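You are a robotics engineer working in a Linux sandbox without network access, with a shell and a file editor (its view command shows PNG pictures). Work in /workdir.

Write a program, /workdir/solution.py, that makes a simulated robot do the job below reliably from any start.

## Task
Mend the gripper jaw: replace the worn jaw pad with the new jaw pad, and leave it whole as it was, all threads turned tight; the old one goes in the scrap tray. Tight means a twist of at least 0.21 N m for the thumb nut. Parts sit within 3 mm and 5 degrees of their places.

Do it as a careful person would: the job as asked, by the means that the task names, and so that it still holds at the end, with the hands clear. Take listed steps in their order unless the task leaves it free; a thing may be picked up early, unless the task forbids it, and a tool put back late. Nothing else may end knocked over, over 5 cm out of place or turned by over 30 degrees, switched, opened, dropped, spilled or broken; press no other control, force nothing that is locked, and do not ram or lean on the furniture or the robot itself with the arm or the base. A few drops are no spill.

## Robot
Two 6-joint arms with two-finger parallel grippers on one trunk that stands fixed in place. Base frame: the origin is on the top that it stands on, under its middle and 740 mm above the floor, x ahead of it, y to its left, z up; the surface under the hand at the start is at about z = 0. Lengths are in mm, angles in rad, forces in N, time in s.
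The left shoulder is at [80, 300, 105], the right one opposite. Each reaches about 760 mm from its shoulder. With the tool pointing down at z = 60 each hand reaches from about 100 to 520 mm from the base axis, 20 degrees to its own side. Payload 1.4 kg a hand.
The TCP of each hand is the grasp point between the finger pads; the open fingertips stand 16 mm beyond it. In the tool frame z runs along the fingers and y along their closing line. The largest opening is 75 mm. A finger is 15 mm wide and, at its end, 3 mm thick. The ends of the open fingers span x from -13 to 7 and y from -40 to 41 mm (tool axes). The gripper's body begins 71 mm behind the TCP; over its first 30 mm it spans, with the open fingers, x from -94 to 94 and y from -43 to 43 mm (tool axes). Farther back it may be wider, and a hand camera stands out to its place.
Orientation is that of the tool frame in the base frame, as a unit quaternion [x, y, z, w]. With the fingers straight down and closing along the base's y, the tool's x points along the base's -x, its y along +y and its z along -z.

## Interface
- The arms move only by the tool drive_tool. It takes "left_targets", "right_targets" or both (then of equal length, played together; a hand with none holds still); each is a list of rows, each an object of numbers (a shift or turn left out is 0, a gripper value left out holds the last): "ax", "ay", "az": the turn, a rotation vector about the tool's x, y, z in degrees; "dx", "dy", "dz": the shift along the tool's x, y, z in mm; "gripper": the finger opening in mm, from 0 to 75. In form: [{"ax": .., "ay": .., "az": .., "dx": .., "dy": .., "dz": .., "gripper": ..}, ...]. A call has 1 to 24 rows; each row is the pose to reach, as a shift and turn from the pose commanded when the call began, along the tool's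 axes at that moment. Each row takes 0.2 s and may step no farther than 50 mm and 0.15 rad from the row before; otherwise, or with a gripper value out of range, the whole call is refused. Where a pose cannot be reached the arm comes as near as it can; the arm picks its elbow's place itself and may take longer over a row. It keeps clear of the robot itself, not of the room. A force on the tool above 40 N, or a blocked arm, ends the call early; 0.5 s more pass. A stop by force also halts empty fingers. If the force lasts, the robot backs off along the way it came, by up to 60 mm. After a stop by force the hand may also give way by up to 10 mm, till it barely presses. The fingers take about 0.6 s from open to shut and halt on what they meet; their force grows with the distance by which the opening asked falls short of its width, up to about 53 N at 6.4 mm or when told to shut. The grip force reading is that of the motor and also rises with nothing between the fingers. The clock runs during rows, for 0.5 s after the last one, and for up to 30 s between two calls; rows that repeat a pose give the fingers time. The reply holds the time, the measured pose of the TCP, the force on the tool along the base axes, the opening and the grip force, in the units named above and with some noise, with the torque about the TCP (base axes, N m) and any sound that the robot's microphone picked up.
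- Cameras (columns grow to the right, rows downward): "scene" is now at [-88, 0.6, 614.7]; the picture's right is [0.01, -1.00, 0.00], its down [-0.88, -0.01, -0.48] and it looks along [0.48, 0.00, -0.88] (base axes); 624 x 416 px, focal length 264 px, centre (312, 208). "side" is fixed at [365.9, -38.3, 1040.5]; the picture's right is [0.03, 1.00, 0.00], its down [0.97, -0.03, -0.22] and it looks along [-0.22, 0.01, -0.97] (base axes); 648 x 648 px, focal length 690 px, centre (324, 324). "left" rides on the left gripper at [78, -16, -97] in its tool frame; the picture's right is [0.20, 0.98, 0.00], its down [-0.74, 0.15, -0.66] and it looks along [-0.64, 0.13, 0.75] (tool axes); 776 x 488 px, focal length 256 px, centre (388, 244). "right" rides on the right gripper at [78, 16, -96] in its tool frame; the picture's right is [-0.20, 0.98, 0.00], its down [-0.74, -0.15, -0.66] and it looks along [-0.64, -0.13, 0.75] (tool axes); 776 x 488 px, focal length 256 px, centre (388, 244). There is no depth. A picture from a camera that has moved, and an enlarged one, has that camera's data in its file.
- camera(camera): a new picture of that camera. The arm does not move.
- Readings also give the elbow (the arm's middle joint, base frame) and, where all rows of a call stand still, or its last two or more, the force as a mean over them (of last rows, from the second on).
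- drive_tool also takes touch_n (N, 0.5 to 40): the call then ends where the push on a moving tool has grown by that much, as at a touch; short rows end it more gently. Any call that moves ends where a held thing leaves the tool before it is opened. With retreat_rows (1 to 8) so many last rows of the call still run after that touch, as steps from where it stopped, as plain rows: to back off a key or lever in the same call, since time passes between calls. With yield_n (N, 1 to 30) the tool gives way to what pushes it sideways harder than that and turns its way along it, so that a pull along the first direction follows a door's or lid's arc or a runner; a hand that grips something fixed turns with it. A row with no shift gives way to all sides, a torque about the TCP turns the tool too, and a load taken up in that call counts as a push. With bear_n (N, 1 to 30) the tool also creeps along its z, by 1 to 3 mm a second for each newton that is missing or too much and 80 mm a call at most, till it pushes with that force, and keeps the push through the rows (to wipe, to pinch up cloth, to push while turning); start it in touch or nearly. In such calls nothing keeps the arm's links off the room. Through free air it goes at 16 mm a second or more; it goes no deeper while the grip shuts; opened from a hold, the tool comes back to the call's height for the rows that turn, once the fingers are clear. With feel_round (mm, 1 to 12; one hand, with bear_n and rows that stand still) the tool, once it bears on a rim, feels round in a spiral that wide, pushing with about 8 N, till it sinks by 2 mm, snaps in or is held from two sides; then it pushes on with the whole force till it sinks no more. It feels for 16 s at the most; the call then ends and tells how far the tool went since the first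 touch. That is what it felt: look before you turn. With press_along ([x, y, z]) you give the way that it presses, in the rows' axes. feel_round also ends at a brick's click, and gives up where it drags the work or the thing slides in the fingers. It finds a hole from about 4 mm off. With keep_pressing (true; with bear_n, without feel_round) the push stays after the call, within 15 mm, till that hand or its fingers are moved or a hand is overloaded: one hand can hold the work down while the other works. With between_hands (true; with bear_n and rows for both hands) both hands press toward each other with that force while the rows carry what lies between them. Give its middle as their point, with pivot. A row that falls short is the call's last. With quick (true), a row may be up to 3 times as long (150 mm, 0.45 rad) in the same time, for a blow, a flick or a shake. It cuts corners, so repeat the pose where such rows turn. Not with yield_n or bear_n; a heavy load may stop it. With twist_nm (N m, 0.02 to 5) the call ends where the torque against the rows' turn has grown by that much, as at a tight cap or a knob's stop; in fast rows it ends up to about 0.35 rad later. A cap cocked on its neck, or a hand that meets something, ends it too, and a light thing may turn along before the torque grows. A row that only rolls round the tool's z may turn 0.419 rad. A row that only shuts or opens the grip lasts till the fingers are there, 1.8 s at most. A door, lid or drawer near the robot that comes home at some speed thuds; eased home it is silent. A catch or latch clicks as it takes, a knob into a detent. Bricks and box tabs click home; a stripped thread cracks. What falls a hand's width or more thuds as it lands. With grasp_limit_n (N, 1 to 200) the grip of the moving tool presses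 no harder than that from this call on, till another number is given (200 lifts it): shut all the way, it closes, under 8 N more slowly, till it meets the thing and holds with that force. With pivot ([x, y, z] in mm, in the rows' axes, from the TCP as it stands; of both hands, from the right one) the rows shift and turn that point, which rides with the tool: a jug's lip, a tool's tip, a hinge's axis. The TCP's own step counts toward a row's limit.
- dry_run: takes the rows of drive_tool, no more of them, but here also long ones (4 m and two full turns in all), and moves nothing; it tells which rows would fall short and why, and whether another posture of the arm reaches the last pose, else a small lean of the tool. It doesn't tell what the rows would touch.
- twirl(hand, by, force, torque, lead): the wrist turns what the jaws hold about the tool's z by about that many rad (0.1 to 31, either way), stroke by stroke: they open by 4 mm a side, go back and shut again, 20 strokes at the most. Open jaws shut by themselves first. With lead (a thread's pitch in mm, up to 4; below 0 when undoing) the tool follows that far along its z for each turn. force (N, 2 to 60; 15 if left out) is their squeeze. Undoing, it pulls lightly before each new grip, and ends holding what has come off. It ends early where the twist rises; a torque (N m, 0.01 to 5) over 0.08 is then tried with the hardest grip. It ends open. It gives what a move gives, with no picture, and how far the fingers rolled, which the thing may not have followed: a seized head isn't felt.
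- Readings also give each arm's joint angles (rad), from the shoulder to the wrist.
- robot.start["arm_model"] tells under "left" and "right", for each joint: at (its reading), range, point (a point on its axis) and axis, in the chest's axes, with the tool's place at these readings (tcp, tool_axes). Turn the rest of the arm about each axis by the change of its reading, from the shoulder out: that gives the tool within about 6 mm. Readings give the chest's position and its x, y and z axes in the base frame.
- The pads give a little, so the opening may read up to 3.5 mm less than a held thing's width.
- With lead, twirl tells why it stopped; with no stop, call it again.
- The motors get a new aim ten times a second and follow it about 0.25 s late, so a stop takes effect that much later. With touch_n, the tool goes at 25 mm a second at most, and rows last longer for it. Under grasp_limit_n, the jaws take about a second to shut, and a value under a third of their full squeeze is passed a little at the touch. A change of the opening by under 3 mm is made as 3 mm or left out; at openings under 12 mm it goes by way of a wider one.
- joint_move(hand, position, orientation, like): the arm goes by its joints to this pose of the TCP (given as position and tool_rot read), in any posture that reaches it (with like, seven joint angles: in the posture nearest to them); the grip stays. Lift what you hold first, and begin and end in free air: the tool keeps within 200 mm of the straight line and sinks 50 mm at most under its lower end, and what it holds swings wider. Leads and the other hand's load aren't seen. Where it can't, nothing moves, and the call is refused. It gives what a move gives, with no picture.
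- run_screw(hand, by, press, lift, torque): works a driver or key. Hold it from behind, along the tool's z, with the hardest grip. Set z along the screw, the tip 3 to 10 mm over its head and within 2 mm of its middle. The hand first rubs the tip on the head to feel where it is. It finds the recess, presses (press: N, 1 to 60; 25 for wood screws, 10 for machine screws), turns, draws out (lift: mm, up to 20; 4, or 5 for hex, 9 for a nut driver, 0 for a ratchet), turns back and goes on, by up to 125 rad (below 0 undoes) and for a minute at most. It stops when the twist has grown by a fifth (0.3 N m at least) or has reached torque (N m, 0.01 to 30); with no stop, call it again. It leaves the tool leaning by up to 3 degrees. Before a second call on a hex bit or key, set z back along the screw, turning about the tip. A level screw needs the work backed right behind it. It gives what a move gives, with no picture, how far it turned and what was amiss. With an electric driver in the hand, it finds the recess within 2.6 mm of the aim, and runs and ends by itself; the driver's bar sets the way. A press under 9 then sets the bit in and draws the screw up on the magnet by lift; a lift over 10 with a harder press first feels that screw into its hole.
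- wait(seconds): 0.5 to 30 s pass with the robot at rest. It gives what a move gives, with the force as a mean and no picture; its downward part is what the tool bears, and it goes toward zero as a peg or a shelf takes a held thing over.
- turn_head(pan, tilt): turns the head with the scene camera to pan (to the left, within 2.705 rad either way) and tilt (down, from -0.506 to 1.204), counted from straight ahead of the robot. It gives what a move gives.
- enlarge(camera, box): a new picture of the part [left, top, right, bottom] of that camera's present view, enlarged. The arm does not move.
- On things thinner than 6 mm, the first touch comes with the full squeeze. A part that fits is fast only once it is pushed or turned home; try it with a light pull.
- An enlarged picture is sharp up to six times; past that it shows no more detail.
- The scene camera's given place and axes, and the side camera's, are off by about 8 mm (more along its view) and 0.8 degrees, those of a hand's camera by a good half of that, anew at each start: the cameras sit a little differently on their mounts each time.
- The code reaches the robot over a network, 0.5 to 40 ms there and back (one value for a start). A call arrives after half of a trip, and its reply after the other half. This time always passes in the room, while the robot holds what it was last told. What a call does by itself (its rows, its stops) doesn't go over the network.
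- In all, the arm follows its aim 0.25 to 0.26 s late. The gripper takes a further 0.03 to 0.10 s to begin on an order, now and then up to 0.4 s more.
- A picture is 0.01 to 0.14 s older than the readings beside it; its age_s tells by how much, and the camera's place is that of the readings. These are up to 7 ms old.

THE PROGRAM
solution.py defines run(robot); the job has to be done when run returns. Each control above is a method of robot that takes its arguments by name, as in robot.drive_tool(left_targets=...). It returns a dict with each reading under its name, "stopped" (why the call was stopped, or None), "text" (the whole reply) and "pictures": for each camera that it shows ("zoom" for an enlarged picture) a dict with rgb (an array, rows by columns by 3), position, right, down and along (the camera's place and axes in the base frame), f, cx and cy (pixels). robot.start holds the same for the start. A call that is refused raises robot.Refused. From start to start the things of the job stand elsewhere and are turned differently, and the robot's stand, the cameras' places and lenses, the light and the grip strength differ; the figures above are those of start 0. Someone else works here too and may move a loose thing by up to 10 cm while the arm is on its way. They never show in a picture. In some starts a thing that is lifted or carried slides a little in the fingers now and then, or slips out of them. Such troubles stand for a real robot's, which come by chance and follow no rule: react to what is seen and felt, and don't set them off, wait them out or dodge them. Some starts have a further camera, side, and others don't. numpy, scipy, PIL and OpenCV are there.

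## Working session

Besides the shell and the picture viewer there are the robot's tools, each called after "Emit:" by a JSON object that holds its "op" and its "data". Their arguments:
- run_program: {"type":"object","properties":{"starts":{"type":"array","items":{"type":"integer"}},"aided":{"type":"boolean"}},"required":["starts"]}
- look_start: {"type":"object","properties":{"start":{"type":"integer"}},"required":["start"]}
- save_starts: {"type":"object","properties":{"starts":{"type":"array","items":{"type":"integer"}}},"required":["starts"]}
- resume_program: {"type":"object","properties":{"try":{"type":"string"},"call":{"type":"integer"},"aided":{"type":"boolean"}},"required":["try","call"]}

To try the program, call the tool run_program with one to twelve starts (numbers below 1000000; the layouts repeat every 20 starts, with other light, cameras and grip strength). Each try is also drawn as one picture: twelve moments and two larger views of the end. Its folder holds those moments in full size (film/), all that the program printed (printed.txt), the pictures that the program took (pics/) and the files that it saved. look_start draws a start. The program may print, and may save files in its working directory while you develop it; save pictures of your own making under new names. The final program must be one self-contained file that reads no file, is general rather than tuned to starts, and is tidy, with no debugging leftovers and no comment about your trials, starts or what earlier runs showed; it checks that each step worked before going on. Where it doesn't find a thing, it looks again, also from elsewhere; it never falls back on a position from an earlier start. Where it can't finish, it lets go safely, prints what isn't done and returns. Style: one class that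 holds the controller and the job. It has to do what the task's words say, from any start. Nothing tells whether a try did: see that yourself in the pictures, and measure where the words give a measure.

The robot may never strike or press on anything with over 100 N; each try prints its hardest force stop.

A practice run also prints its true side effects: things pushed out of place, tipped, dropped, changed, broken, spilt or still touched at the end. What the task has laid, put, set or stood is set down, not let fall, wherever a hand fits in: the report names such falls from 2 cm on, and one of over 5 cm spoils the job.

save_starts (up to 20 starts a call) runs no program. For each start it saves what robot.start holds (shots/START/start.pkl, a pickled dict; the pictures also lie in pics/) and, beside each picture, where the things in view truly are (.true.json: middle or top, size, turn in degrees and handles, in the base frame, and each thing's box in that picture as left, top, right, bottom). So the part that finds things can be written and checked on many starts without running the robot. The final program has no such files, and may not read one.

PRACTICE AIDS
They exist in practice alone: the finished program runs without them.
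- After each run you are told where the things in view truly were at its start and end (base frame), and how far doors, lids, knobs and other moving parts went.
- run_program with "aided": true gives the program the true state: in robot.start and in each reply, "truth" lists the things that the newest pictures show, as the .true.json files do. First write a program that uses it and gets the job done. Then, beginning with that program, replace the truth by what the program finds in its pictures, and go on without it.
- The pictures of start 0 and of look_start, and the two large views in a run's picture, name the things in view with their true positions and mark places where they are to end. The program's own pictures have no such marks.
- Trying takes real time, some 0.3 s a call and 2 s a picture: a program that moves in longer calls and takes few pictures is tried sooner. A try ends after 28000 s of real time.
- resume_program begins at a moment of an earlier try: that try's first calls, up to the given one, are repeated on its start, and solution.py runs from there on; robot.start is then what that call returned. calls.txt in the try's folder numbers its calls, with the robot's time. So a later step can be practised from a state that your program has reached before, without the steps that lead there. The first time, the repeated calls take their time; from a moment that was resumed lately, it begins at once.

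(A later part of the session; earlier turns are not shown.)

```bash
cd /workdir/dev; cat src/e_seeing.py
```

```text
    # ---- Seeing

    def place(self, name):
        """Where a thing is, lying or held."""
        if name in self.lying:
            return self.lying[name]
        return next(self.holding(hand) for hand in self.held if self.held[hand][0] == name)

    def corners(self, name):
        return carry(self.place(name), THINGS[name].points)

    def seat(self, name):
        return self.lying['fixture'] @ pose(SEATS[name])

    def solids(self, name, at):
        if 'pad' not in name:
            return THINGS[name].shapes
        squeezed = [self.width(hand) + 0.25 for hand in self.held if self.held[hand][0] == name]
        return pad_shapes(THINGS[name].paint, np.clip(min(squeezed + [30]), 28.5, 30), self.is_home(name, at))

    def bodies(self):
        names = list(self.lying) + [name for name, _ in self.held.values()]
        return {name: (self.solids(name, self.place(name)), self.place(name)) for name in names}

    def relief(self, *without):
        """A map of the heights of the robot's feet and of the lying things, but for the named ones."""
        feet = [drum(0, 0, 20, (0, 500), 'black'), drum(0, 0, 50, (0, 30), 'black')]
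        for x, y in map(self.base, HANDS):
            feet += [block((x - 40, x + 40), (y - 105, y + 105), (0, 5), 'black'), drum(x, y, 40, (0, 100), 'black')]
        solids = [shape['points'] for shape in feet]
        solids += [carry(at, shape['points']) for name, at in self.lying.items() if name not in without
                   for shape in THINGS[name].shapes]
        heights = np.zeros(MAP_SIZE, np.float32)
        for points in sorted(solids, key=lambda points: points[:, 2].max()):
            cover(heights, points, points[:, 2].max())
        return heights

    def place_camera(self, camera, pictures):
        for picture in pictures:
            picture['hands'] = {hand: (finger_shapes(self.width(hand)), self.tool(hand)) for hand in HANDS}
            picture['pose'] = (self.tool(camera) @ self.mount[camera] if camera in HANDS
                               else self.head_error @ camera_pose(picture))
        return pictures

    def snap(self, camera):
        return self.place_camera(camera, [dulled(self.call('camera', camera=camera)['pictures'][camera])])[0]

    def zoom(self, camera, whole, points):
        """An enlarged picture of the part of a view that holds these points."""
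        ahead = carry(inverse(whole['pose']), points)
        ahead[:, 2] = np.maximum(ahead[:, 2], 20)
        size = np.array(whole['rgb'].shape[1::-1])
        pixels = np.clip(project(whole, ahead), 0, size)
        half = size / 2 * np.clip(((np.ptp(pixels, axis=0) + 24) / size).max(), 1 / 6, 0.7)
        middle = np.clip((pixels.min(0) + pixels.max(0)) / 2, half, size - half)
        box = np.r_[middle - half, middle + half].round().astype(int).tolist()
        close = self.call('enlarge', camera=camera, box=box)['pictures']['zoom']
        return dict(dulled(close), pose=whole['pose'], hands=whole['hands'])

    def calibrate(self, hand):
        """Finds how the camera sits on the hand, from the outline of the fingers."""
        for bearing in (50, 70, 30):
            self.rest(hand, bearing)
            whole, tool = self.snap(hand), self.tool(hand)
            fingers = finger_shapes(self.width(hand))
            close = self.zoom(hand, whole, carry(tool, np.vstack([shape['points'] for shape in fingers[1:5:2]])))
            motion, share, _ = fit([whole, close], {hand: (fingers, tool)}, [hand], whole['pose'],
                                   (5, 5, 5, 0.005, 0.005, 0.005))
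            if share > 0.8:
                self.mount[hand] = inverse(motion @ tool) @ whole['pose']
                return
        raise RuntimeError(f'the {hand} camera does not show its fingers clearly')

    def register(self, camera, pictures):
        """Corrects the camera's place by where its pictures show the fixture."""
        if camera not in HANDS:
            eye = pictures[0]['pose']
            motion, share, _ = fit(pictures, self.bodies(), ['fixture'], eye, (6, 6, 10, 0.008, 0.008, 0.012))
            if share > 0.5:
                self.head_error = inverse(motion) @ self.head_error
            self.place_camera(camera, pictures)
            return share > 0.5
        tool, effect = self.tool(camera), self.chain(camera, self.joints(camera))[2]
        doubt = self.doubt[camera] + np.diag(np.r_[np.zeros(11), PLAY ** 2])
        expected = effect @ doubt @ effect.T
        for leeway in (2, 4):
            motion, share, noise = fit(pictures, self.bodies(), ['fixture'], pose(tool[:3, 3]),
                                       leeway * np.sqrt(np.diag(expected)))
            if share > 0.68:
                gain = doubt @ effect.T @ inverse(expected + noise)
                self.error[camera] = self.error[camera] + gain @ gap(tool, inverse(motion) @ tool)
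                self.doubt[camera] = doubt - gain @ effect @ doubt
                self.place_camera(camera, pictures)
                break
        return share > 0.68

    def look(self, camera, name, margin=0):
        """A whole and an enlarged picture of a thing, placed by the fixture as far as it shows."""
        whole = self.snap(camera)
        points = np.vstack([self.corners(name) + step * margin for step in (*np.eye(3), *-np.eye(3))])
        pictures = [whole, self.zoom(camera, whole, points)]
        self.register(camera, pictures)
        return pictures

    def match(self, name, pictures, guesses):
        """Fits a thing from one guess of pose and leeway after another; returns the best share and pose."""
        fits = []
        for at, sigma in guesses:
            motion, share, _ = fit(pictures, {**self.bodies(), name: (self.solids(name, at), at)}, [name], at, sigma)
            fits.append((share, motion @ at))
            if share > 0.8:
                break
        return max(fits, key=lambda option: option[0])

    def refit(self, name, pictures, sigma=NEAR, least=0.55):
        """Measures anew where a lying thing is; tells whether it was seen there."""
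        share, at = self.match(name, pictures, [(self.lying[name], sigma)])
        if share > least:
            self.lying[name] = at
        return share > least

    def may_hold(self, name, points):
        """Which points of a top view may belong to a thing: none on the robot, the leaflet or the thing's twin."""
        if 'leaflet' not in self.lying:
            return points[..., 0] < 400
        x, y, _ = np.moveaxis(carry(inverse(self.lying['leaflet']), points), -1, 0)
        allowed = ((x < 10) | (np.abs(y) > 240 + x)) & (points[..., 0] > 0)
        if name == 'frame':
            allowed &= lookup(self.relief(*self.lying), points) == 0
        for other, at in self.lying.items():
            if other != name and THINGS[other] is THINGS[name]:
                allowed &= np.linalg.norm((points - at[:3, 3])[..., :2], axis=-1) > 22 + at[2, 3] * 0.8
        return allowed

    def sightings(self, name, whole):
        """The level poses at which a picture shows a patch like a thing's."""
        kind = THINGS[name]
        middle = pose(-(kind.points.min(0) + kind.points.max(0)) / 2 * [1, 1, 0])
        return [at @ middle for at in candidates(whole, kind, lambda points: self.may_hold(name, points))]

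    def note_bare(self):
        """Notes where the head sees the bare table."""
        points, paints = top_view(self.snap('scene'), 0)
        table = cv2.medianBlur((paints == PAINT['table']).astype(np.uint8), 5)
        self.bare[tuple(cells(points[table > 0]).T)] = 1

    def locate_leaflet(self):
        """Finds the foot of the leaflet behind the fixture; if none shows, that room is kept clear."""
        def behind(points):
            x, y, _ = np.moveaxis(carry(inverse(self.lying['fixture']), points), -1, 0)
            return (x > 90) & (np.abs(y) < 200)

        feet = [at for at in candidates(self.snap('scene'), THINGS['leaflet'], behind) if abs(heading(at)) < 35]
        self.lying['leaflet'] = feet[0] @ pose((-20, 0, 0)) if feet else self.lying['fixture'] @ pose((100, 0, 0))

    def search(self, name, camera):
        """Seeks a thing that stands on the table where it was, and then in all that a camera shows of the work area."""
        kind, whole, best = THINGS[name], self.snap(camera), 0.45
        for at in ([self.lying[name]] if name in self.lying else []) + self.sightings(name, whole):
            if best < 0.8 and shows(whole, carry(at, kind.points)):
                pictures = [self.zoom(camera, whole, carry(at, kind.points))]
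                for sigma in ((9, 9, 10 if name == 'fixture' else 4, 0.015, 0.015, 0.08), NEAR):
                    share, at = self.match(name, pictures, [(at, sigma)])
                if share > best:
                    eye, sight = whole['pose'][:3, 3], at[:3, 3] - whole['pose'][:3, 3]
                    best, self.lying[name] = share, pose(eye - sight * eye[2] / sight[2]) @ spin(heading(at))
        return best > 0.45

    def viewpoints(self, point):
        """The nearest hand, and poses from which its camera sees a point from different sides."""
        hand = min(HANDS, key=lambda hand: np.linalg.norm(self.base(hand) - point[:2]))
        leaflet = self.lying['leaflet']
        point = carry(leaflet, np.minimum(carry(inverse(leaflet), point), (-40, np.inf, np.inf)))
        out = np.maximum(point[:2], (170, -np.inf)) - self.base(hand)
        middle = self.base(hand) + out / np.linalg.norm(out) * np.clip(np.linalg.norm(out), 240, 450)
        eyes = [downward((*middle, 125), self.bearing(hand, middle) + 180 + roll) @ pose((45, 0, 0))
                for roll in (-90, 0, 90)]
        return hand, [eye for eye in eyes if self.ease(hand, eye) > 0]

    def weigh(self, name, views, at, sigma):
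        """Fits a thing to the hand's views at once; returns how well it then fits each view, and its pose."""
        at = self.match(name, sum(views[1:], []), [(at, sigma)])[1]
        return np.mean([self.match(name, pictures, [(at, SHIFTED)])[0] for pictures in views]), at

    def examine(self, name, guess):
        """Looks at a place from the head and from several sides; tells whether a thing lies there, any way up."""
        hand, eyes = self.viewpoints(guess[:3, 3])
        if not eyes:
            return False
        kind, former, relief = THINGS[name], self.lying.pop(name), self.relief(name)
        others, views, silhouettes = self.bodies(), [], []
        known = [(at, sigma) for at, sigma in ((self.seat(name), SEATED), (former, NEAR))
                 if np.linalg.norm(gap(at, guess)[:2]) < 70]
        for camera, eye in [('scene', None)] + [(hand, eye) for eye in eyes]:
            self.lying[name] = guess
            if camera == hand:
                self.use(hand)
                self.cruise(hand, eye, gripper=75)
            views.append(self.look(camera, name, margin=35))
            silhouettes.append(silhouette(views[-1][1], others, kind.paint))
            poses = likely_poses(silhouettes, relief, kind, carry(guess, kind.core))
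            if poses[0][0] > 0.4 and np.linalg.norm(gap(poses[0][1], guess)[:2]) < 70:
                guess = poses[0][1]
            elif camera == hand and not known:
                break
        self.use(None)
        fits = [(0.55, former)] + [self.weigh(name, views, *option) for option in known]
        for _, at in poses[:4]:
            share, at = self.weigh(name, views, at, ASKEW)
            hovering = abs(headroom(cv2.erode(relief, np.ones((5, 5))), carry(at, kind.wire)))
            fits.append((share - np.clip(hovering / 25 - 0.1, 0.02, 0.15), at))
        merit, at = max(fits, key=lambda option: option[0])
        self.lying[name] = relabelled(name, at, former)
        return merit > 0.55

    def trace(self, name, camera):
        """Seeks a part that may have tumbled, wherever a camera shows its paint and where it was, nearest first."""
        self.use(None)
        former = self.lying[name]
        places = self.sightings(name, self.snap(camera)) + [former]
        places.sort(key=lambda at: 60 if at is former else np.linalg.norm(gap(at, former)[:2]))
        return any(self.examine(name, at) for at in places)

    def find(self, name, seek):
        """Seeks a thing from the head and from the hands, with the arms in different places."""
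        for bearing in (None, 50, 85, 0):
            for hand in HANDS:
                if bearing is not None and hand not in self.held:
                    self.rest(hand, bearing)
            if any(seek(name, camera) for camera in ('scene', *HANDS)):
                return
        raise RuntimeError(f'the {name} was not found')

    def is_there(self, name):
        """Whether the head sees a part where it was."""
        former = self.lying[name]
        share, at = self.match(name, self.look('scene', name), [(former, NEAR)])
        return share > 0.5 and np.linalg.norm(gap(former, at)[:2]) < 8

    def review(self, names):
        """Sees whether these things still lie where they did, and seeks the others; returns those not seen."""
        self.use(None)
        return [name for name in names if not (self.search(name, 'scene') if name == 'tray'
                                               else self.is_there(name) or self.trace(name, 'scene'))]

    def anchor(self):
        """Looks at the fixture from each hand; an offset that both arms share is one of the fixture's place."""
        for hand in HANDS:
            for roll in (SWEEP, -SWEEP):
                self.cruise(hand, self.on_stud(hand, CRUISE - NUT.hold, roll), gripper=self.span[hand] + SPARE_WIDTH)
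                self.look(hand, 'fixture')
            self.note_bare()
            self.rest(hand)
        shared = np.zeros(len(ERROR))
        shared[8:10] = np.mean([self.error[hand][8:10] for hand in HANDS], axis=0)
        self.error = {hand: error - shared for hand, error in self.error.items()}
        self.lying = {name: pose(-shared[8:11]) @ at for name, at in self.lying.items()}
        self.head_error = pose(-shared[8:11]) @ self.head_error

    def survey(self):
        for hand in HANDS:
            tool = self.tool(hand)
            self.line(hand, pose((270, tool[1, 3], 115), tool[:3, :3]))
        for hand in HANDS:
            self.calibrate(hand)
        self.call('turn_head', pan=0, tilt=1.1)
        self.find('fixture', self.search)
        self.lying.update({name: self.seat(name) for name in SEATS if name != 'new pad'})
        self.look('scene', 'fixture')
        self.anchor()
        self.note_bare()
        self.locate_leaflet()
        self.find('tray', self.search)
        self.find('new pad', self.search)
```

```bash
cd /workdir/dev; cat src/f_handling.py src/g_nuts.py
```

```text
    # ---- Handling

    def comfort(self, hand, tool):
        """How easily the hand comes down to a pose; it likes its roll in the middle of the range."""
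        ease = min(self.ease(hand, tool), self.ease(hand, raised(tool, 35)) + 0.05, 0.35)
        return ease + 0.01 * np.cos(np.radians(heading(tool) - self.bearing(hand, tool[:3, 3]) - 180))

    def facing(self, hand, name, at, grasp):
        """Of the poses that look alike for a thing, the one that the hand reaches most easily, and how easily.

        The frame goes back the way round that it was, if it can."""
        cap = 0.05 if name == 'frame' and self.is_home(name, at) else 1
        return max(((at @ spin(turn), min(self.comfort(hand, at @ spin(turn) @ grasp), cap if turn else 1))
                    for turn in THINGS[name].turns), key=lambda option: option[1])

    def grasps(self, name):
        """The ways to grip a thing from above as it lies, each as deep as the things around it allow:
        their cost, the tool's pose in the thing's frame, and the width between the fingers."""
        kind, relief = THINGS[name], cv2.dilate(self.relief(name), np.ones((5, 5)))
        at = raised(self.lying[name], max(0, -self.corners(name)[:, 2].min()))
        for turn, side, shift, lean in product(kind.turns, kind.sides, kind.shifts, kind.leans):
            grasp = (spin(turn) @ pose(kind.core + (0, shift, 0), (0, np.radians(side), 0))
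                     @ downward((0, 0, 0), 90, lean) @ pose((0, 0, kind.core[2] - kind.hold)))
            if slant(at @ grasp) < 50:
                points = carry(grasp, hand_points(kind.sides[side] + SPARE_WIDTH))
                backs = np.arange(0, kind.spare + 1, 2)
                room = headroom(relief, carry(at, points - backs[:, None, None] * grasp[:3, 2]))
                costs = backs / 150 + np.maximum(0, 2 - room) / 20
                if costs.min() < 0.6:
                    yield (costs.min() + slant(grasp) / 300 + abs(shift) / 100,
                           grasp @ pose((0, 0, -backs[costs.argmin()])), kind.sides[side])

    def plan(self, name, goal):
        """The best hands and grasps for a thing, first those that also reach its goal; the more has gone
        wrong, the more the choice is varied."""
        at, options, random = self.lying[name], [], np.random.default_rng(self.mishaps)
        for (cost, grasp, span), hand in product(self.grasps(name), HANDS):
            ease = self.comfort(hand, at @ grasp)
            if ease > -0.1:
                onward = (0 if not is_plain(name, grasp) else 1 if goal is None
                          else max(0, self.facing(hand, name, goal, grasp)[1]))
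                merit = (min(ease, onward, 0.32) + min(ease, 0.12) + ease / 100 - cost
                         - np.linalg.norm(self.base(hand) - at[:2, 3]) / 50000)
                options.append((merit + random.normal(0, 0.004 * self.mishaps ** 2), hand, grasp, span))
        return [option[1:] for option in sorted(options, key=lambda option: -option[0])[:30]]

    def free_spots(self, name, rest, yaws, hands):
        """The clear places within these hands' range for a thing that rests this way, first those near its seat."""
        floor = cv2.dilate(self.bare, np.ones((9, 9))) * (self.relief(name) == 0)
        clear = cv2.distanceTransform(floor, cv2.DIST_L2, 5)
        near = carry(self.lying['fixture'], (-95, 2 * SEATS[name][1], 0))
        places = np.array(list(product(np.arange(100, 450, 10), np.arange(-440, 441, 20), [0])))
        for base in map(self.base, hands):
            places = places[np.abs(np.linalg.norm(places[:, :2] - base, axis=1) - 310) < 170]
        spots = []
        for yaw in yaws:
            room = lookup(clear, carry(spin(yaw) @ rest, THINGS[name].wire) + places[:, None]).min(1)
            cost = np.linalg.norm(places - near, axis=1) + abs(yaw) + 6 * np.maximum(0, 35 - room)
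            spots += [(cost[i], yaw, i) for i in np.flatnonzero(room > 12)]
        return [pose(places[i]) @ spin(yaw) @ rest for _, yaw, i in sorted(spots)]

    def obstacles(self, without):
        """A map of the heights of what stands on the table, with a margin round it."""
        heights = cv2.dilate(self.relief(without), np.ones((13, 13)))
        return np.where(heights > 0, heights + 5, -np.inf)

    def is_handy(self, hand, tool, obstacles, least):
        """Whether the open hand has room at a pose, and reaches it with this ease."""
        return (headroom(obstacles, carry(tool, hand_points(self.span[hand] + SPARE_WIDTH))) > 0
                and self.comfort(hand, tool) > least)

    def take_hold(self, hand, name):
        self.held[hand] = (name, inverse(self.tool(hand)) @ self.lying.pop(name))

    def holding(self, hand):
        return self.tool(hand) @ self.held[hand][1]

    def check_hold(self, hand):
        """Measures anew how the thing sits in the fingers: midway between them, but it may have slid."""
        name, offset = self.held[hand]
        if not self.gripped(hand):
            raise RuntimeError(f'the {name} has slipped out of the fingers')
        self.held[hand] = (name, squared(offset))
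        pictures = self.look(hand, name)
        at = self.holding(hand)
        share, at = self.match(name, pictures, [(raised(at, -sag), (0.4, slide, slide, slide / 50, 0.003, 0.003))
                                                for sag, slide in ((0, 2.5), (5, 7))])
        if share > 0.55:
            self.held[hand] = (name, inverse(self.tool(hand)) @ at)

    def approach(self, hand, name, grasp, margin):
        """Brings the open fingers round a thing, looking at it on the way."""
        seated = self.is_home(name, self.lying[name])
        self.cruise(hand, self.over(hand, self.lying[name] @ grasp @ pose((0, 0, -22))))
        for back, sigma in ((22, WIDE), (0, NEAR), (0, NEAR)):
            if not self.refit(name, self.look(hand, name), SEATED if seated else sigma):
                raise RuntimeError(f'the {name} is not where it was')
            goal = self.lying[name] @ grasp @ pose((0, 0, -back))
            if back and not seated and not self.reaches(hand, self.lying[name] @ grasp, margin / 2):
                raise RuntimeError(f'the {name} lies too near the robot for this grip')
            if not self.settle(hand, goal, 1 + back / 10, 3, touch_n=20):
                if back or np.linalg.norm(gap(self.tool(hand), goal)[:3]) > 7:
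                    raise RuntimeError(f'something is in the way to the {name}')
                return self.unload(hand)

    def pick(self, name, goal):
        """Grips a lying thing; returns the hand that holds it."""
        for margin, (hand, grasp, span) in product((10, 5, 0), self.plan(name, goal)):
            self.use(hand)
            self.span[hand] = span
            if abs(self.width(hand) - span - SPARE_WIDTH) > 3:
                self.release(hand)
            if self.reaches(hand, self.lying[name] @ grasp, margin):
                break
        else:
            raise RuntimeError(f'the {name} is out of reach')
        self.approach(hand, name, grasp, margin)
        self.grip(hand, 0, THINGS[name].squeeze)
        for back in (2, 4):
            if self.width(hand) > span and not self.gripped(hand):
                self.release(hand)
                self.settle(hand, self.lying[name] @ grasp @ pose((0, 0, -back)), 0.7)
                self.grip(hand, 0, THINGS[name].squeeze)
        if name == 'frame' and self.gripped(hand):
            self.deepen(hand)
        if not self.gripped(hand):
            raise RuntimeError(f'the fingers missed the {name}')
        self.take_hold(hand, name)
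        return hand

    def deepen(self, hand):
        """Slides the fingers down the sides of a flat thing till their tips stand on what it lies on."""
        self.grip(hand, self.width(hand) + 4)
        self.line(hand, self.tool(hand) @ pose((0, 0, 7)))
        self.grip(hand, 0)

    def bring(self, hand, goal):
        """Carries the held thing over its goal; returns the goal as the hand will meet it."""
        name, offset = self.held[hand]
        goal = self.facing(hand, name, goal, inverse(offset))[0]
        if self.cruise(hand, self.over(hand, goal @ inverse(offset))):
            raise RuntimeError(f'the way with the {name} was cut short')
        return goal

    def hover(self, hand, goal, within, tries):
        """Brings the held thing to a pose by sight."""
        for _ in range(tries):
            self.check_hold(hand)
            miss = gap(self.holding(hand), goal)
            if np.linalg.norm(miss[:3] * [1, 1, 0.4]) < within and np.degrees(np.linalg.norm(miss[3:])) < within:
                break
            if not self.settle(hand, goal @ inverse(self.held[hand][1]), within * 0.7, touch_n=15):
                raise RuntimeError(f'the {self.held[hand][0]} was stopped on its way down')

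    def let_go(self, hand):
        self.unload(hand)
        name = self.held[hand][0]
        self.lying[name] = self.holding(hand)
        del self.held[hand]
        self.release(hand)

    def set_down(self, hand, goal):
        """Lowers the held thing till the table or the tray bears it, and lets go."""
        name = self.held[hand][0]
        self.hover(hand, raised(goal, 14), 3, 3)
        self.press(hand, 3)
        if self.holding(hand)[2, 3] > goal[2, 3] + 8 or not self.gripped(hand):
            raise RuntimeError(f'the {name} did not come down on its place')
        self.let_go(hand)

    def lay_aside(self, hand, goal):
        """Sets the held thing on the table, where a hand can take it on to its goal."""
        name, offset = self.held[hand]
        grasps = {hand: inverse(offset)}
        if goal is not None:
            plain = downward((0, 0, THINGS[name].hold), 90)
            grasps.setdefault(max(HANDS, key=lambda other: self.facing(other, name, goal, plain)[1]), plain)
        spots = self.free_spots(name, np.eye(4), (0,) if THINGS[name] is NUT else (0, 30, -30, 60, -60, 90), grasps)
        obstacles = self.obstacles(name)
        for least, spot in product((0.3, 0.15), spots):
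            if all(self.is_handy(other, self.facing(other, name, spot, grasp)[0] @ grasp, obstacles, least)
                   for other, grasp in grasps.items()):
                return self.set_down(hand, self.bring(hand, spot))
        raise RuntimeError(f'there is no room to lay the {name} aside')

    def turn_up(self, hand):
        """Lays a thing that is held askew on the table, as nearly upright as the hand can slant.

        Where that is not far enough, the place must let the hand take it again from the other side."""
        name, offset = self.held[hand]
        kind, grasp = THINGS[name], inverse(offset)
        axis = grasp[:3, 1] if kind is NUT else np.array([0, 1, 0])
        angle = np.degrees(np.arctan2(np.cross((0, 0, 1), grasp[:3, 2]) @ axis, -grasp[2, 2]))
        lean = np.clip(angle, -kind.steepest, kind.steepest)
        rest = pose(turn=axis * np.radians(angle - lean))
        rest = raised(rest, -carry(rest, kind.points)[:, 2].min())
        again = pose(kind.core, axis * np.radians(2 * lean)) @ pose(-kind.core) @ grasp
        tools = [grasp, again] if kind is NUT and tilt(rest) > 20 else [grasp]
        obstacles = self.obstacles(name)
        for spot in self.free_spots(name, rest, range(-180, 180, 30), [hand]):
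            if (all(self.is_handy(hand, spot @ tool, obstacles, 0.15) for tool in tools)
                    and self.reaches(hand, spot @ grasp, 10)):
                break
        else:
            raise RuntimeError(f'there is no room to turn the {name} over')
        if (self.cruise(hand, self.over(hand, spot @ grasp))
                or not self.settle(hand, raised(spot @ grasp, 18), 2, touch_n=15)):
            raise RuntimeError(f'the way with the {name} was cut short')
        self.press(hand, 3)
        self.let_go(hand)
        self.line(hand, self.tool(hand) @ pose((0, 0, -35)))

    def discard(self, hand, goal):
        """Sets the held thing down in the tray, which it looks at from above."""
        turn = inverse(goal) @ self.bring(hand, goal)
        if not self.refit('tray', self.look(hand, 'tray'), WIDE):
            raise RuntimeError('the tray is not where it was')
        self.set_down(hand, self.destination(self.held[hand][0], 'in the tray') @ turn)

    def is_home(self, name, at):
        miss = carry(inverse(self.seat(name)), at[:3, 3])
        return np.abs(miss[:2]).max() < THINGS[name].play[0] and miss[2] < THINGS[name].play[1] and tilt(at) < 12

    def insert(self, hand, goal):
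        """Fits the held thing on its seat, feeling round where it meets a rim, or else lays it aside."""
        name = self.held[hand][0]
        goal = self.bring(hand, goal)
        above = raised(goal, THINGS[name].rim + 5)
        for _ in range(4):
            self.hover(hand, above, 1.1, 4)
            for options in ({}, {'feel_round': 5}):
                self.press(hand, 5, **options)
                self.check_hold(hand)
                if self.is_home(name, self.holding(hand)):
                    self.let_go(hand)
                    self.lying[name] = raised(goal, max(0, self.lying[name][2, 3] - goal[2, 3] - 3))
                    return
            self.unload(hand)
            self.rise(hand, (above @ inverse(self.held[hand][1]))[2, 3] + 3, touch_n=15)
        self.lay_aside(hand, goal)

    # ---- The thumb nuts

    def on_stud(self, side, height, roll):
        """The tool's pose for a nut at this height of a stud, rolled from the middle of its range."""
        point = carry(self.lying['fixture'], (0, STUD[side], height + NUT.hold))
        return downward(point, self.bearing(side, point) + 180 + roll)

    def roll(self, side):
        tool = self.tool(side)
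        return wrap(heading(tool) - self.bearing(side, tool[:3, 3]) - 180)

    def twist(self, side):
        return self.now[side + '_moment'][2]

    def nut_height(self, side):
        """Looks at a nut on its stud and tells how high it is."""
        name = side + ' nut'
        pictures = self.look(side, name)
        self.lying[name] = raised(self.seat(name), self.lying[name][2, 3] - FRAME_TOP)
        for leeway in (1.5, 6):
            if self.refit(name, pictures, (0.7, 0.7, leeway, 0.01, 0.01, 0.001)):
                return self.lying[name][2, 3]
        raise RuntimeError(f'the {name} is not seen on its stud')

    def stroke(self, side, height, to, lead=PITCH, **options):
        """Rolls the hand about a stud, following its thread."""
        roll = self.roll(side)
        turns = np.linspace(0, to - roll, 2 + int(abs(to - roll) / 8.3))[1:]
        return self.follow(side, [self.on_stud(side, height + lead * turn / 360, roll + turn) for turn in turns],
                           **options)

    def grip_nut(self, side, roll):
        """Takes a new grip on a nut on its stud, at this roll; tells how high the nut is."""
        name = side + ' nut'
        height, self.span[side] = self.lying[name][2, 3], NUT.sides[0]
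        self.release(side)
        if np.linalg.norm(gap(self.tool(side), self.on_stud(side, height, 0))[:3]) < 8:
            self.stroke(side, height, roll, lead=0)
        else:
            self.cruise(side, self.over(side, self.on_stud(side, height, roll)))
        for _ in range(3):
            height = self.nut_height(side)
            goal = self.on_stud(side, height, roll)
            miss = np.linalg.norm(gap(self.tool(side), goal)[:3])
            self.settle(side, goal, 1, 3)
            if miss < 8:
                break
        self.grip(side, 0)
        if not self.gripped(side):
            raise RuntimeError(f'the fingers missed the {name}')
        return height

    def unscrew(self, side):
        """Undoes a nut stroke by stroke, till a light pull lifts it off."""
        name = side + ' nut'
        for _ in range(24):
            height = self.grip_nut(side, -SWEEP)
            self.stroke(side, height, SWEEP)
            if height > THREAD_START - 1.5 and self.gripped(side):
                start = self.tool(side)
                self.line(side, raised(start, 12), stride=2, touch_n=9)
                if self.tool(side)[2, 3] > start[2, 3] + 6 and self.gripped(side):
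                    self.lying[name] = self.tool(side) @ inverse(downward((0, 0, NUT.hold), 90))
                    self.take_hold(side, name)
                    return
                self.line(side, start)
        raise RuntimeError(f'the {name} does not come off')

    def run_down(self, side):
        """Turns a nut down its stud till it meets the frame, and notes the twist that is read while it runs free."""
        drags = []
        for _ in range(24):
            height = self.grip_nut(side, SWEEP)
            push = {'bear_n': 2} if height > THREAD_START - 2 else {}
            if not self.stroke(side, height, -SWEEP, twist_nm=0.2, **push):
                drags.append(self.twist(side))
            elif height < FRAME_TOP + 2:
                self.release(side)
                self.drag[side] = np.median(drags) if drags else self.drag.get(side, 0.1)
                return
        raise RuntimeError(f'the {side} nut does not run down its stud')

    def tighten(self, side):
        """Turns a nut on in small steps, reading the twist at rest, till it is well above the one asked for."""
        name, firmest = side + ' nut', 0
        for _ in range(4):
            if self.grip_nut(side, SWEEP) > FRAME_TOP + 2.5:
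                raise RuntimeError(f'the {name} is not down on the frame')
            while firmest < FIRM and self.gripped(side) and self.roll(side) > -SWEEP:
                self.rows(side, [spin(5 if firmest < TIGHT else 2.5)] * 5)
                firmest = max(firmest, self.twist(side) - self.drag[side])
            self.release(side)
            if firmest >= FIRM:
                break
        if firmest < TIGHT + 0.05:
            raise RuntimeError(f'the {name} does not get tight')
        print(f'The {name} bears {firmest:.2f} N m.')
```

```bash
cd /workdir/dev; cat src/h_job.py shim.py x12.py
```

```text
    # ---- The job

    def is_done(self, name, state):
        if name not in self.lying:
            return False
        at, core = self.lying[name], THINGS[name].core
        in_tray = (np.abs(carry(inverse(self.lying['tray']) @ at, core)) < (45, 75, 30)).all()
        return {'on the table': carry(at, core)[2] < core[2] + 6 and not in_tray, 'in the tray': in_tray,
                'home': self.is_home(name, at)}.get(state, (name, state) in self.turned)

    def steps_left(self):
        """What is still to be done, in its order: the things and the states that they are to be in."""
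        clearing = (CLEARING if not self.is_done('new pad', 'home')
                    else CLEARING[:2] if not self.is_done('frame', 'home') else [])
        return [step for step in clearing + MENDING if not self.is_done(*step)]

    def destination(self, name, state):
        if state == 'in the tray':
            return self.lying['tray'] @ pose((0, 0, TRAY_FLOOR))
        return self.seat(name) if state == 'home' else None

    def take(self, name, goal):
        """Takes a thing up; a nut on a stud is undone first."""
        self.turned = {step for step in self.turned if step[0] != name}
        if THINGS[name] is NUT and self.is_home(name, self.lying[name]):
            hand = name.split()[0]
            self.use(hand)
            self.unscrew(hand)
        else:
            hand = self.pick(name, goal)
        self.rise(hand, self.carrying_height(hand))

    def move(self, name, state):
        """Takes a thing to the table, the tray or its seat, or as far toward it as one grip allows."""
        goal = self.destination(name, state)
        if not self.held:
            self.take(name, goal)
        hand, = self.held
        self.use(hand)
        if slant(self.held[hand][1]) > 35:
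            self.turn_up(hand)
            return self.find(name, self.trace)
        self.check_hold(hand)
        grasp = inverse(self.held[hand][1])
        if goal is None or not is_plain(name, grasp) or self.facing(hand, name, goal, grasp)[1] <= 0:
            self.lay_aside(hand, goal)
        else:
            (self.insert if state == 'home' else self.discard)(hand, goal)
        self.rise(hand, self.tool(hand)[2, 3] + 30)
        if not self.refit(name, self.look(hand, name), least=0.4 if state == 'in the tray' else 0.55):
            raise RuntimeError(f'the {name} is not where it was put')

    def turn(self, name, state):
        side = name.split()[0]
        self.use(side)
        (self.run_down if state == 'run down' else self.tighten)(side)
        self.turned.add((name, state))

    def draw_back(self):
        """Takes the working hand out of the way, with what it still holds."""
        hand = self.active
        if hand in self.held and not self.gripped(hand):
            at = self.holding(hand)
            self.lying[self.held.pop(hand)[0]] = raised(at, -at[2, 3])
        if hand is not None:
            self.unload(hand)
            if hand not in self.held:
                self.release(hand)
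            self.rise(hand, self.carrying_height(hand), touch_n=15)
            self.rest(hand)

    def recover(self, name):
        """Finds out anew where everything is, after a mishap with a thing."""
        self.draw_back()
        self.review(['tray'])
        if not self.held:
            self.find(name, self.trace)
            self.review([other for other in SEATS if other != name])

    def mend(self):
        """Does step after step, and whatever a mishap has undone, till a last look finds nothing amiss."""
        self.survey()
        for _ in range(60):
            if not self.steps_left():
                self.draw_back()
                unseen = self.review(['tray', *SEATS])
                if unseen:
                    raise RuntimeError(f'the {unseen[0]} is not seen in the last look')
                if not self.steps_left():
                    return
            name, state = self.steps_left()[0]
            try:
                (self.turn if state in ('run down', 'snug', 'tight') else self.move)(name, state)
            except RuntimeError as mishap:
                self.mishaps += 1
                if self.mishaps > 8:
                    raise
                print(f'Trying again: {mishap}.')
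                self.recover(name)
            if self.is_done(name, state):
                self.mishaps = 0
        raise RuntimeError('the job makes no headway')

    def give_up(self):
        """Sets down what is still held, and takes the hands away."""
        self.draw_back()
        for hand in list(self.held):
            try:
                self.lay_aside(hand, None)
            except RuntimeError:
                for _ in range(2):
                    self.press(hand, 3)
                self.let_go(hand)
            self.rest(hand)

    def work(self):
        try:
            self.mend()
            print('The jaw is mended.')
        except RuntimeError as reason:
            with suppress(RuntimeError):
                self.give_up()
            steps = self.steps_left() if 'new pad' in self.bodies() else MENDING
            print(f'Stopped: {reason}. Not done:', '; '.join(f'{name} {state}' for name, state in steps))


def run(robot):
    Mender(robot).work()


# ======== development shim ========
import pickle, time, sys, traceback, os
np.set_printoptions(precision=2, suppress=True, linewidth=190)
_fit = fit; _likely = likely_poses; _sil = silhouette
_log = open('log.txt', 'w', buffering=1)
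def log(*a): print(*a, file=_log)
TRUE = {'frame': 'clamp frame', 'worn pad': 'worn jaw pad', 'new pad': 'new jaw pad', 'left nut': 'thumb nut', 'right nut': 'thumb nut', 'tray': 'scrap tray'}
DEV = None; QUIET = False
def pack(p):
    return {k: (cv2.imencode('.jpg', v, [1, 96])[1] if k == 'rgb' else {h: (DEV.width(h), x[1]) for h, x in v.items()} if k == 'hands' else v) for k, v in p.items() if k != 'blurred'}
def centre(name, at): return carry(at, (0, 0, 13 if 'pad' in name else THINGS[name].points[:, 2].max() / 2))
def fit(pictures, bodies, moving, frame, sigma):
    m, sh, db = _fit(pictures, bodies, moving, frame, sigma)
    if QUIET: return m, sh, db
    e = gap(frame, m @ frame); at = m @ bodies[moving[0]][1]
    extra = ''
    if moving[0] in TRUE and DEV:
        c = centre(moving[0], at)
        extra = f' centre {c} tilt {tilt(at):.0f} {np.degrees(at[:2,2])} yaw {heading(at):.1f} {DEV.truth(moving[0], c)}'
    log(f'      [{DEV.n}:{DEV.k}] {sys._getframe(2).f_code.co_name} fit {moving[0]} share {sh:.2f} moved {e[:3]} {np.degrees(e[3:])}{extra}')
    if DEV.keep and (DEV.keep > 1 or moving[0] != 'fixture'):
        pickle.dump(([pack(p) for p in pictures], {k: (v[1], DEV.width(k) if k in HANDS else None) for k, v in bodies.items()}, moving, frame, sigma, m, sh, DEV.tr),
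                    open(f'fit_{DEV.n:04d}_{DEV.k}_{moving[0].replace(" ", "_")}.pkl', 'wb'))
    DEV.k += 1
    return m, sh, db
def likely_poses(silhouettes, relief, kind, near):
    t = time.process_time(); r = _likely(silhouettes, relief, kind, near)
    log(f'      likely {time.process_time()-t:.1f}s near {near}', ' | '.join(f'{sc:.2f} {carry(at, kind.core).round()} t{tilt(at):.0f}' for sc, at in r))
    return r
class Dev(Mender):
    keep = 1; drops = {}; chance = 0
    def __init__(s, robot, state=None):
        global DEV
        DEV = s; s.n = 0; s.k = 0; s.tr = None; s.views = []; s.rng = np.random.default_rng(int(abs(robot.start['left_position'][0]) * 1000 + abs(robot.start['right_position'][2]) * 10)); s.dropped = {}
        if state:
            s.__dict__.update(pickle.load(open(state, 'rb'))); s.robot = robot
            if 'left_position' in robot.start: s.now = robot.start
        else: super().__init__(robot)
    def truth(s, name, c=None):
        t = s.tr; t = t['things'] if isinstance(t, dict) else t
        l = [(x['centre'], x['yaw'], x['tilt']) for x in t or [] if x['name'] == TRUE[name]]
        if c is not None and l: l = min(l, key=lambda x: np.linalg.norm(np.array(x[0]) - c))
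        return f'TRUE {l}' if l else ''
    def call(s, control, **kw):
        s.n += 1; s.k = 0
        r = super().call(control, **kw)
        if r.get('truth'): s.tr = r['truth']
        if control not in ('camera', 'enlarge'):
            h = 'left' if 'left_targets' in kw else 'right' if 'right_targets' in kw else kw.get('hand', s.active or 'left')
            rows = kw.get(h + '_targets', []); opt = {k: v for k, v in kw.items() if not k.endswith('_targets')}
            if rows and 'gripper' in rows[-1]: opt['g'] = rows[-1]['gripper']
            ex = ' | '.join(l[:150] for l in r['text'].split('\n') if l and not l.startswith(('left_', 'right_', 'chest', 'head', 't:', 'left joints', 'right joints')))
            if 'left_position' in r:
                t = s.tool(h); fr = sys._getframe(1); names = []
                while fr and len(names) < 4:
                    if fr.f_code.co_name not in ('rows', 'follow', 'call', '<genexpr>', '<lambda>'): names.append(fr.f_code.co_name)
                    fr = fr.f_back
                log(f'{s.n} t{r["t"]:.0f} {"<".join(names[:3])} {h[0]} x{len(rows)} {opt or ""} at {t[:3,3]} yaw {heading(t):.0f} sl {slant(t):.0f} F {r[h+"_force"]} M {r[h+"_moment"]} w {r[h+"_gripper_width"]} {ex}')
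            else: log(s.n, control, ex)
        return r
    def mark(s, tag):
        d = {k: v for k, v in s.__dict__.items() if k not in ('robot', 'views')}; d['now'] = dict(s.now, pictures=None)
        pickle.dump(d, open(f'state_{s.n}.pkl', 'wb')); log(f'#### {tag} at call {s.n}')
    def move(s, name, state):
        s.mark(f'move {name} {state}'); return super().move(name, state)
    def turn(s, name, state):
        s.mark(f'turn {name} {state}'); super().turn(name, state); log('>>>> drag', s.drag)
    def approach(s, hand, name, grasp, margin):
        t = s.lying[name] @ grasp
        log(f'>>>> grasp {name} {hand} margin {margin} span {s.span[hand]} at {grasp[:3,3]} slant {slant(grasp):.0f} tool slant {slant(t):.0f} z {t[:3,2]} ease {s.comfort(hand, t):.2f}')
        return super().approach(hand, name, grasp, margin)
    def recover(s, name):
        log('!!!! mishap', name, sys.exc_info()[1]); s.mark('mishap')
        super().recover(name)
    def examine(s, name, guess):
        s.views = []; lying = dict(s.lying); r = super().examine(name, guess); at = s.lying[name]; c = centre(name, at)
        log(f'>>>> examine [{s.n}] {name} {r} guess {guess[:2,3].round()} centre {c} tilt {tilt(at):.0f} yaw {heading(at):.0f} {s.truth(name, c)}')
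        pickle.dump((name, guess, lying, s.views, r, at, s.tr), open(f'exam_{s.n:04d}.pkl', 'wb')); return r
    def look(s, camera, name, margin=0):
        r = super().look(camera, name, margin)
        if margin: s.views.append([pack(p) for p in r])
        return r
    def weigh(s, name, views, at, sigma):
        global QUIET
        QUIET = True; r = super().weigh(name, views, at, sigma); QUIET = False
        log(f'      weigh {sigma[:3]} {r[0]:.2f} {centre(name, r[1])} t{tilt(r[1]):.0f}'); return r
    def anchor(s):
        a = s.lying['fixture'][:2, 3].copy(); super().anchor(); log('>>>> anchor', a, s.lying['fixture'][:2, 3], s.truth('frame'), s.error['left'][8:10])
    def review(s, names):
        r = super().review(names); log('>>>> review', names, 'unseen', r); return r
    def bring(s, hand, goal):
        name, offset = s.held[hand]
        if s.dropped.get(name, 0) < s.drops.get(name, 0) and s.rng.random() < s.chance:
            s.dropped[name] = s.dropped.get(name, 0) + 1
            path = s.route(hand, s.over(hand, s.facing(hand, name, goal, inverse(offset))[0] @ inverse(offset)))[:20]
            k = s.rng.integers(len(path)); rows = []
            for i, st in enumerate(s.steps(hand, path[:k + 2])):
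                rows.append(dict(zip(('dx', 'dy', 'dz', 'ax', 'ay', 'az'), np.r_[st[:3, 3], np.degrees(rotvec(st))].tolist()), **({'gripper': 75} if i >= k - 1 else {})))
            try: s.call('drive_tool', **{hand + '_targets': rows})
            except RuntimeError: s.grip(hand, 75)
            raise RuntimeError(f'TEST DROP at row {k} of {len(path)}')
        return super().bring(hand, goal)
def run(robot):
    s=Dev(robot); s.drops={'left nut':1,'right nut':1,'frame':1,'worn pad':1,'new pad':1}; s.chance=0.8
    try: s.work()
    except Exception: log(traceback.format_exc()); raise
    log('END', s.tr)
```

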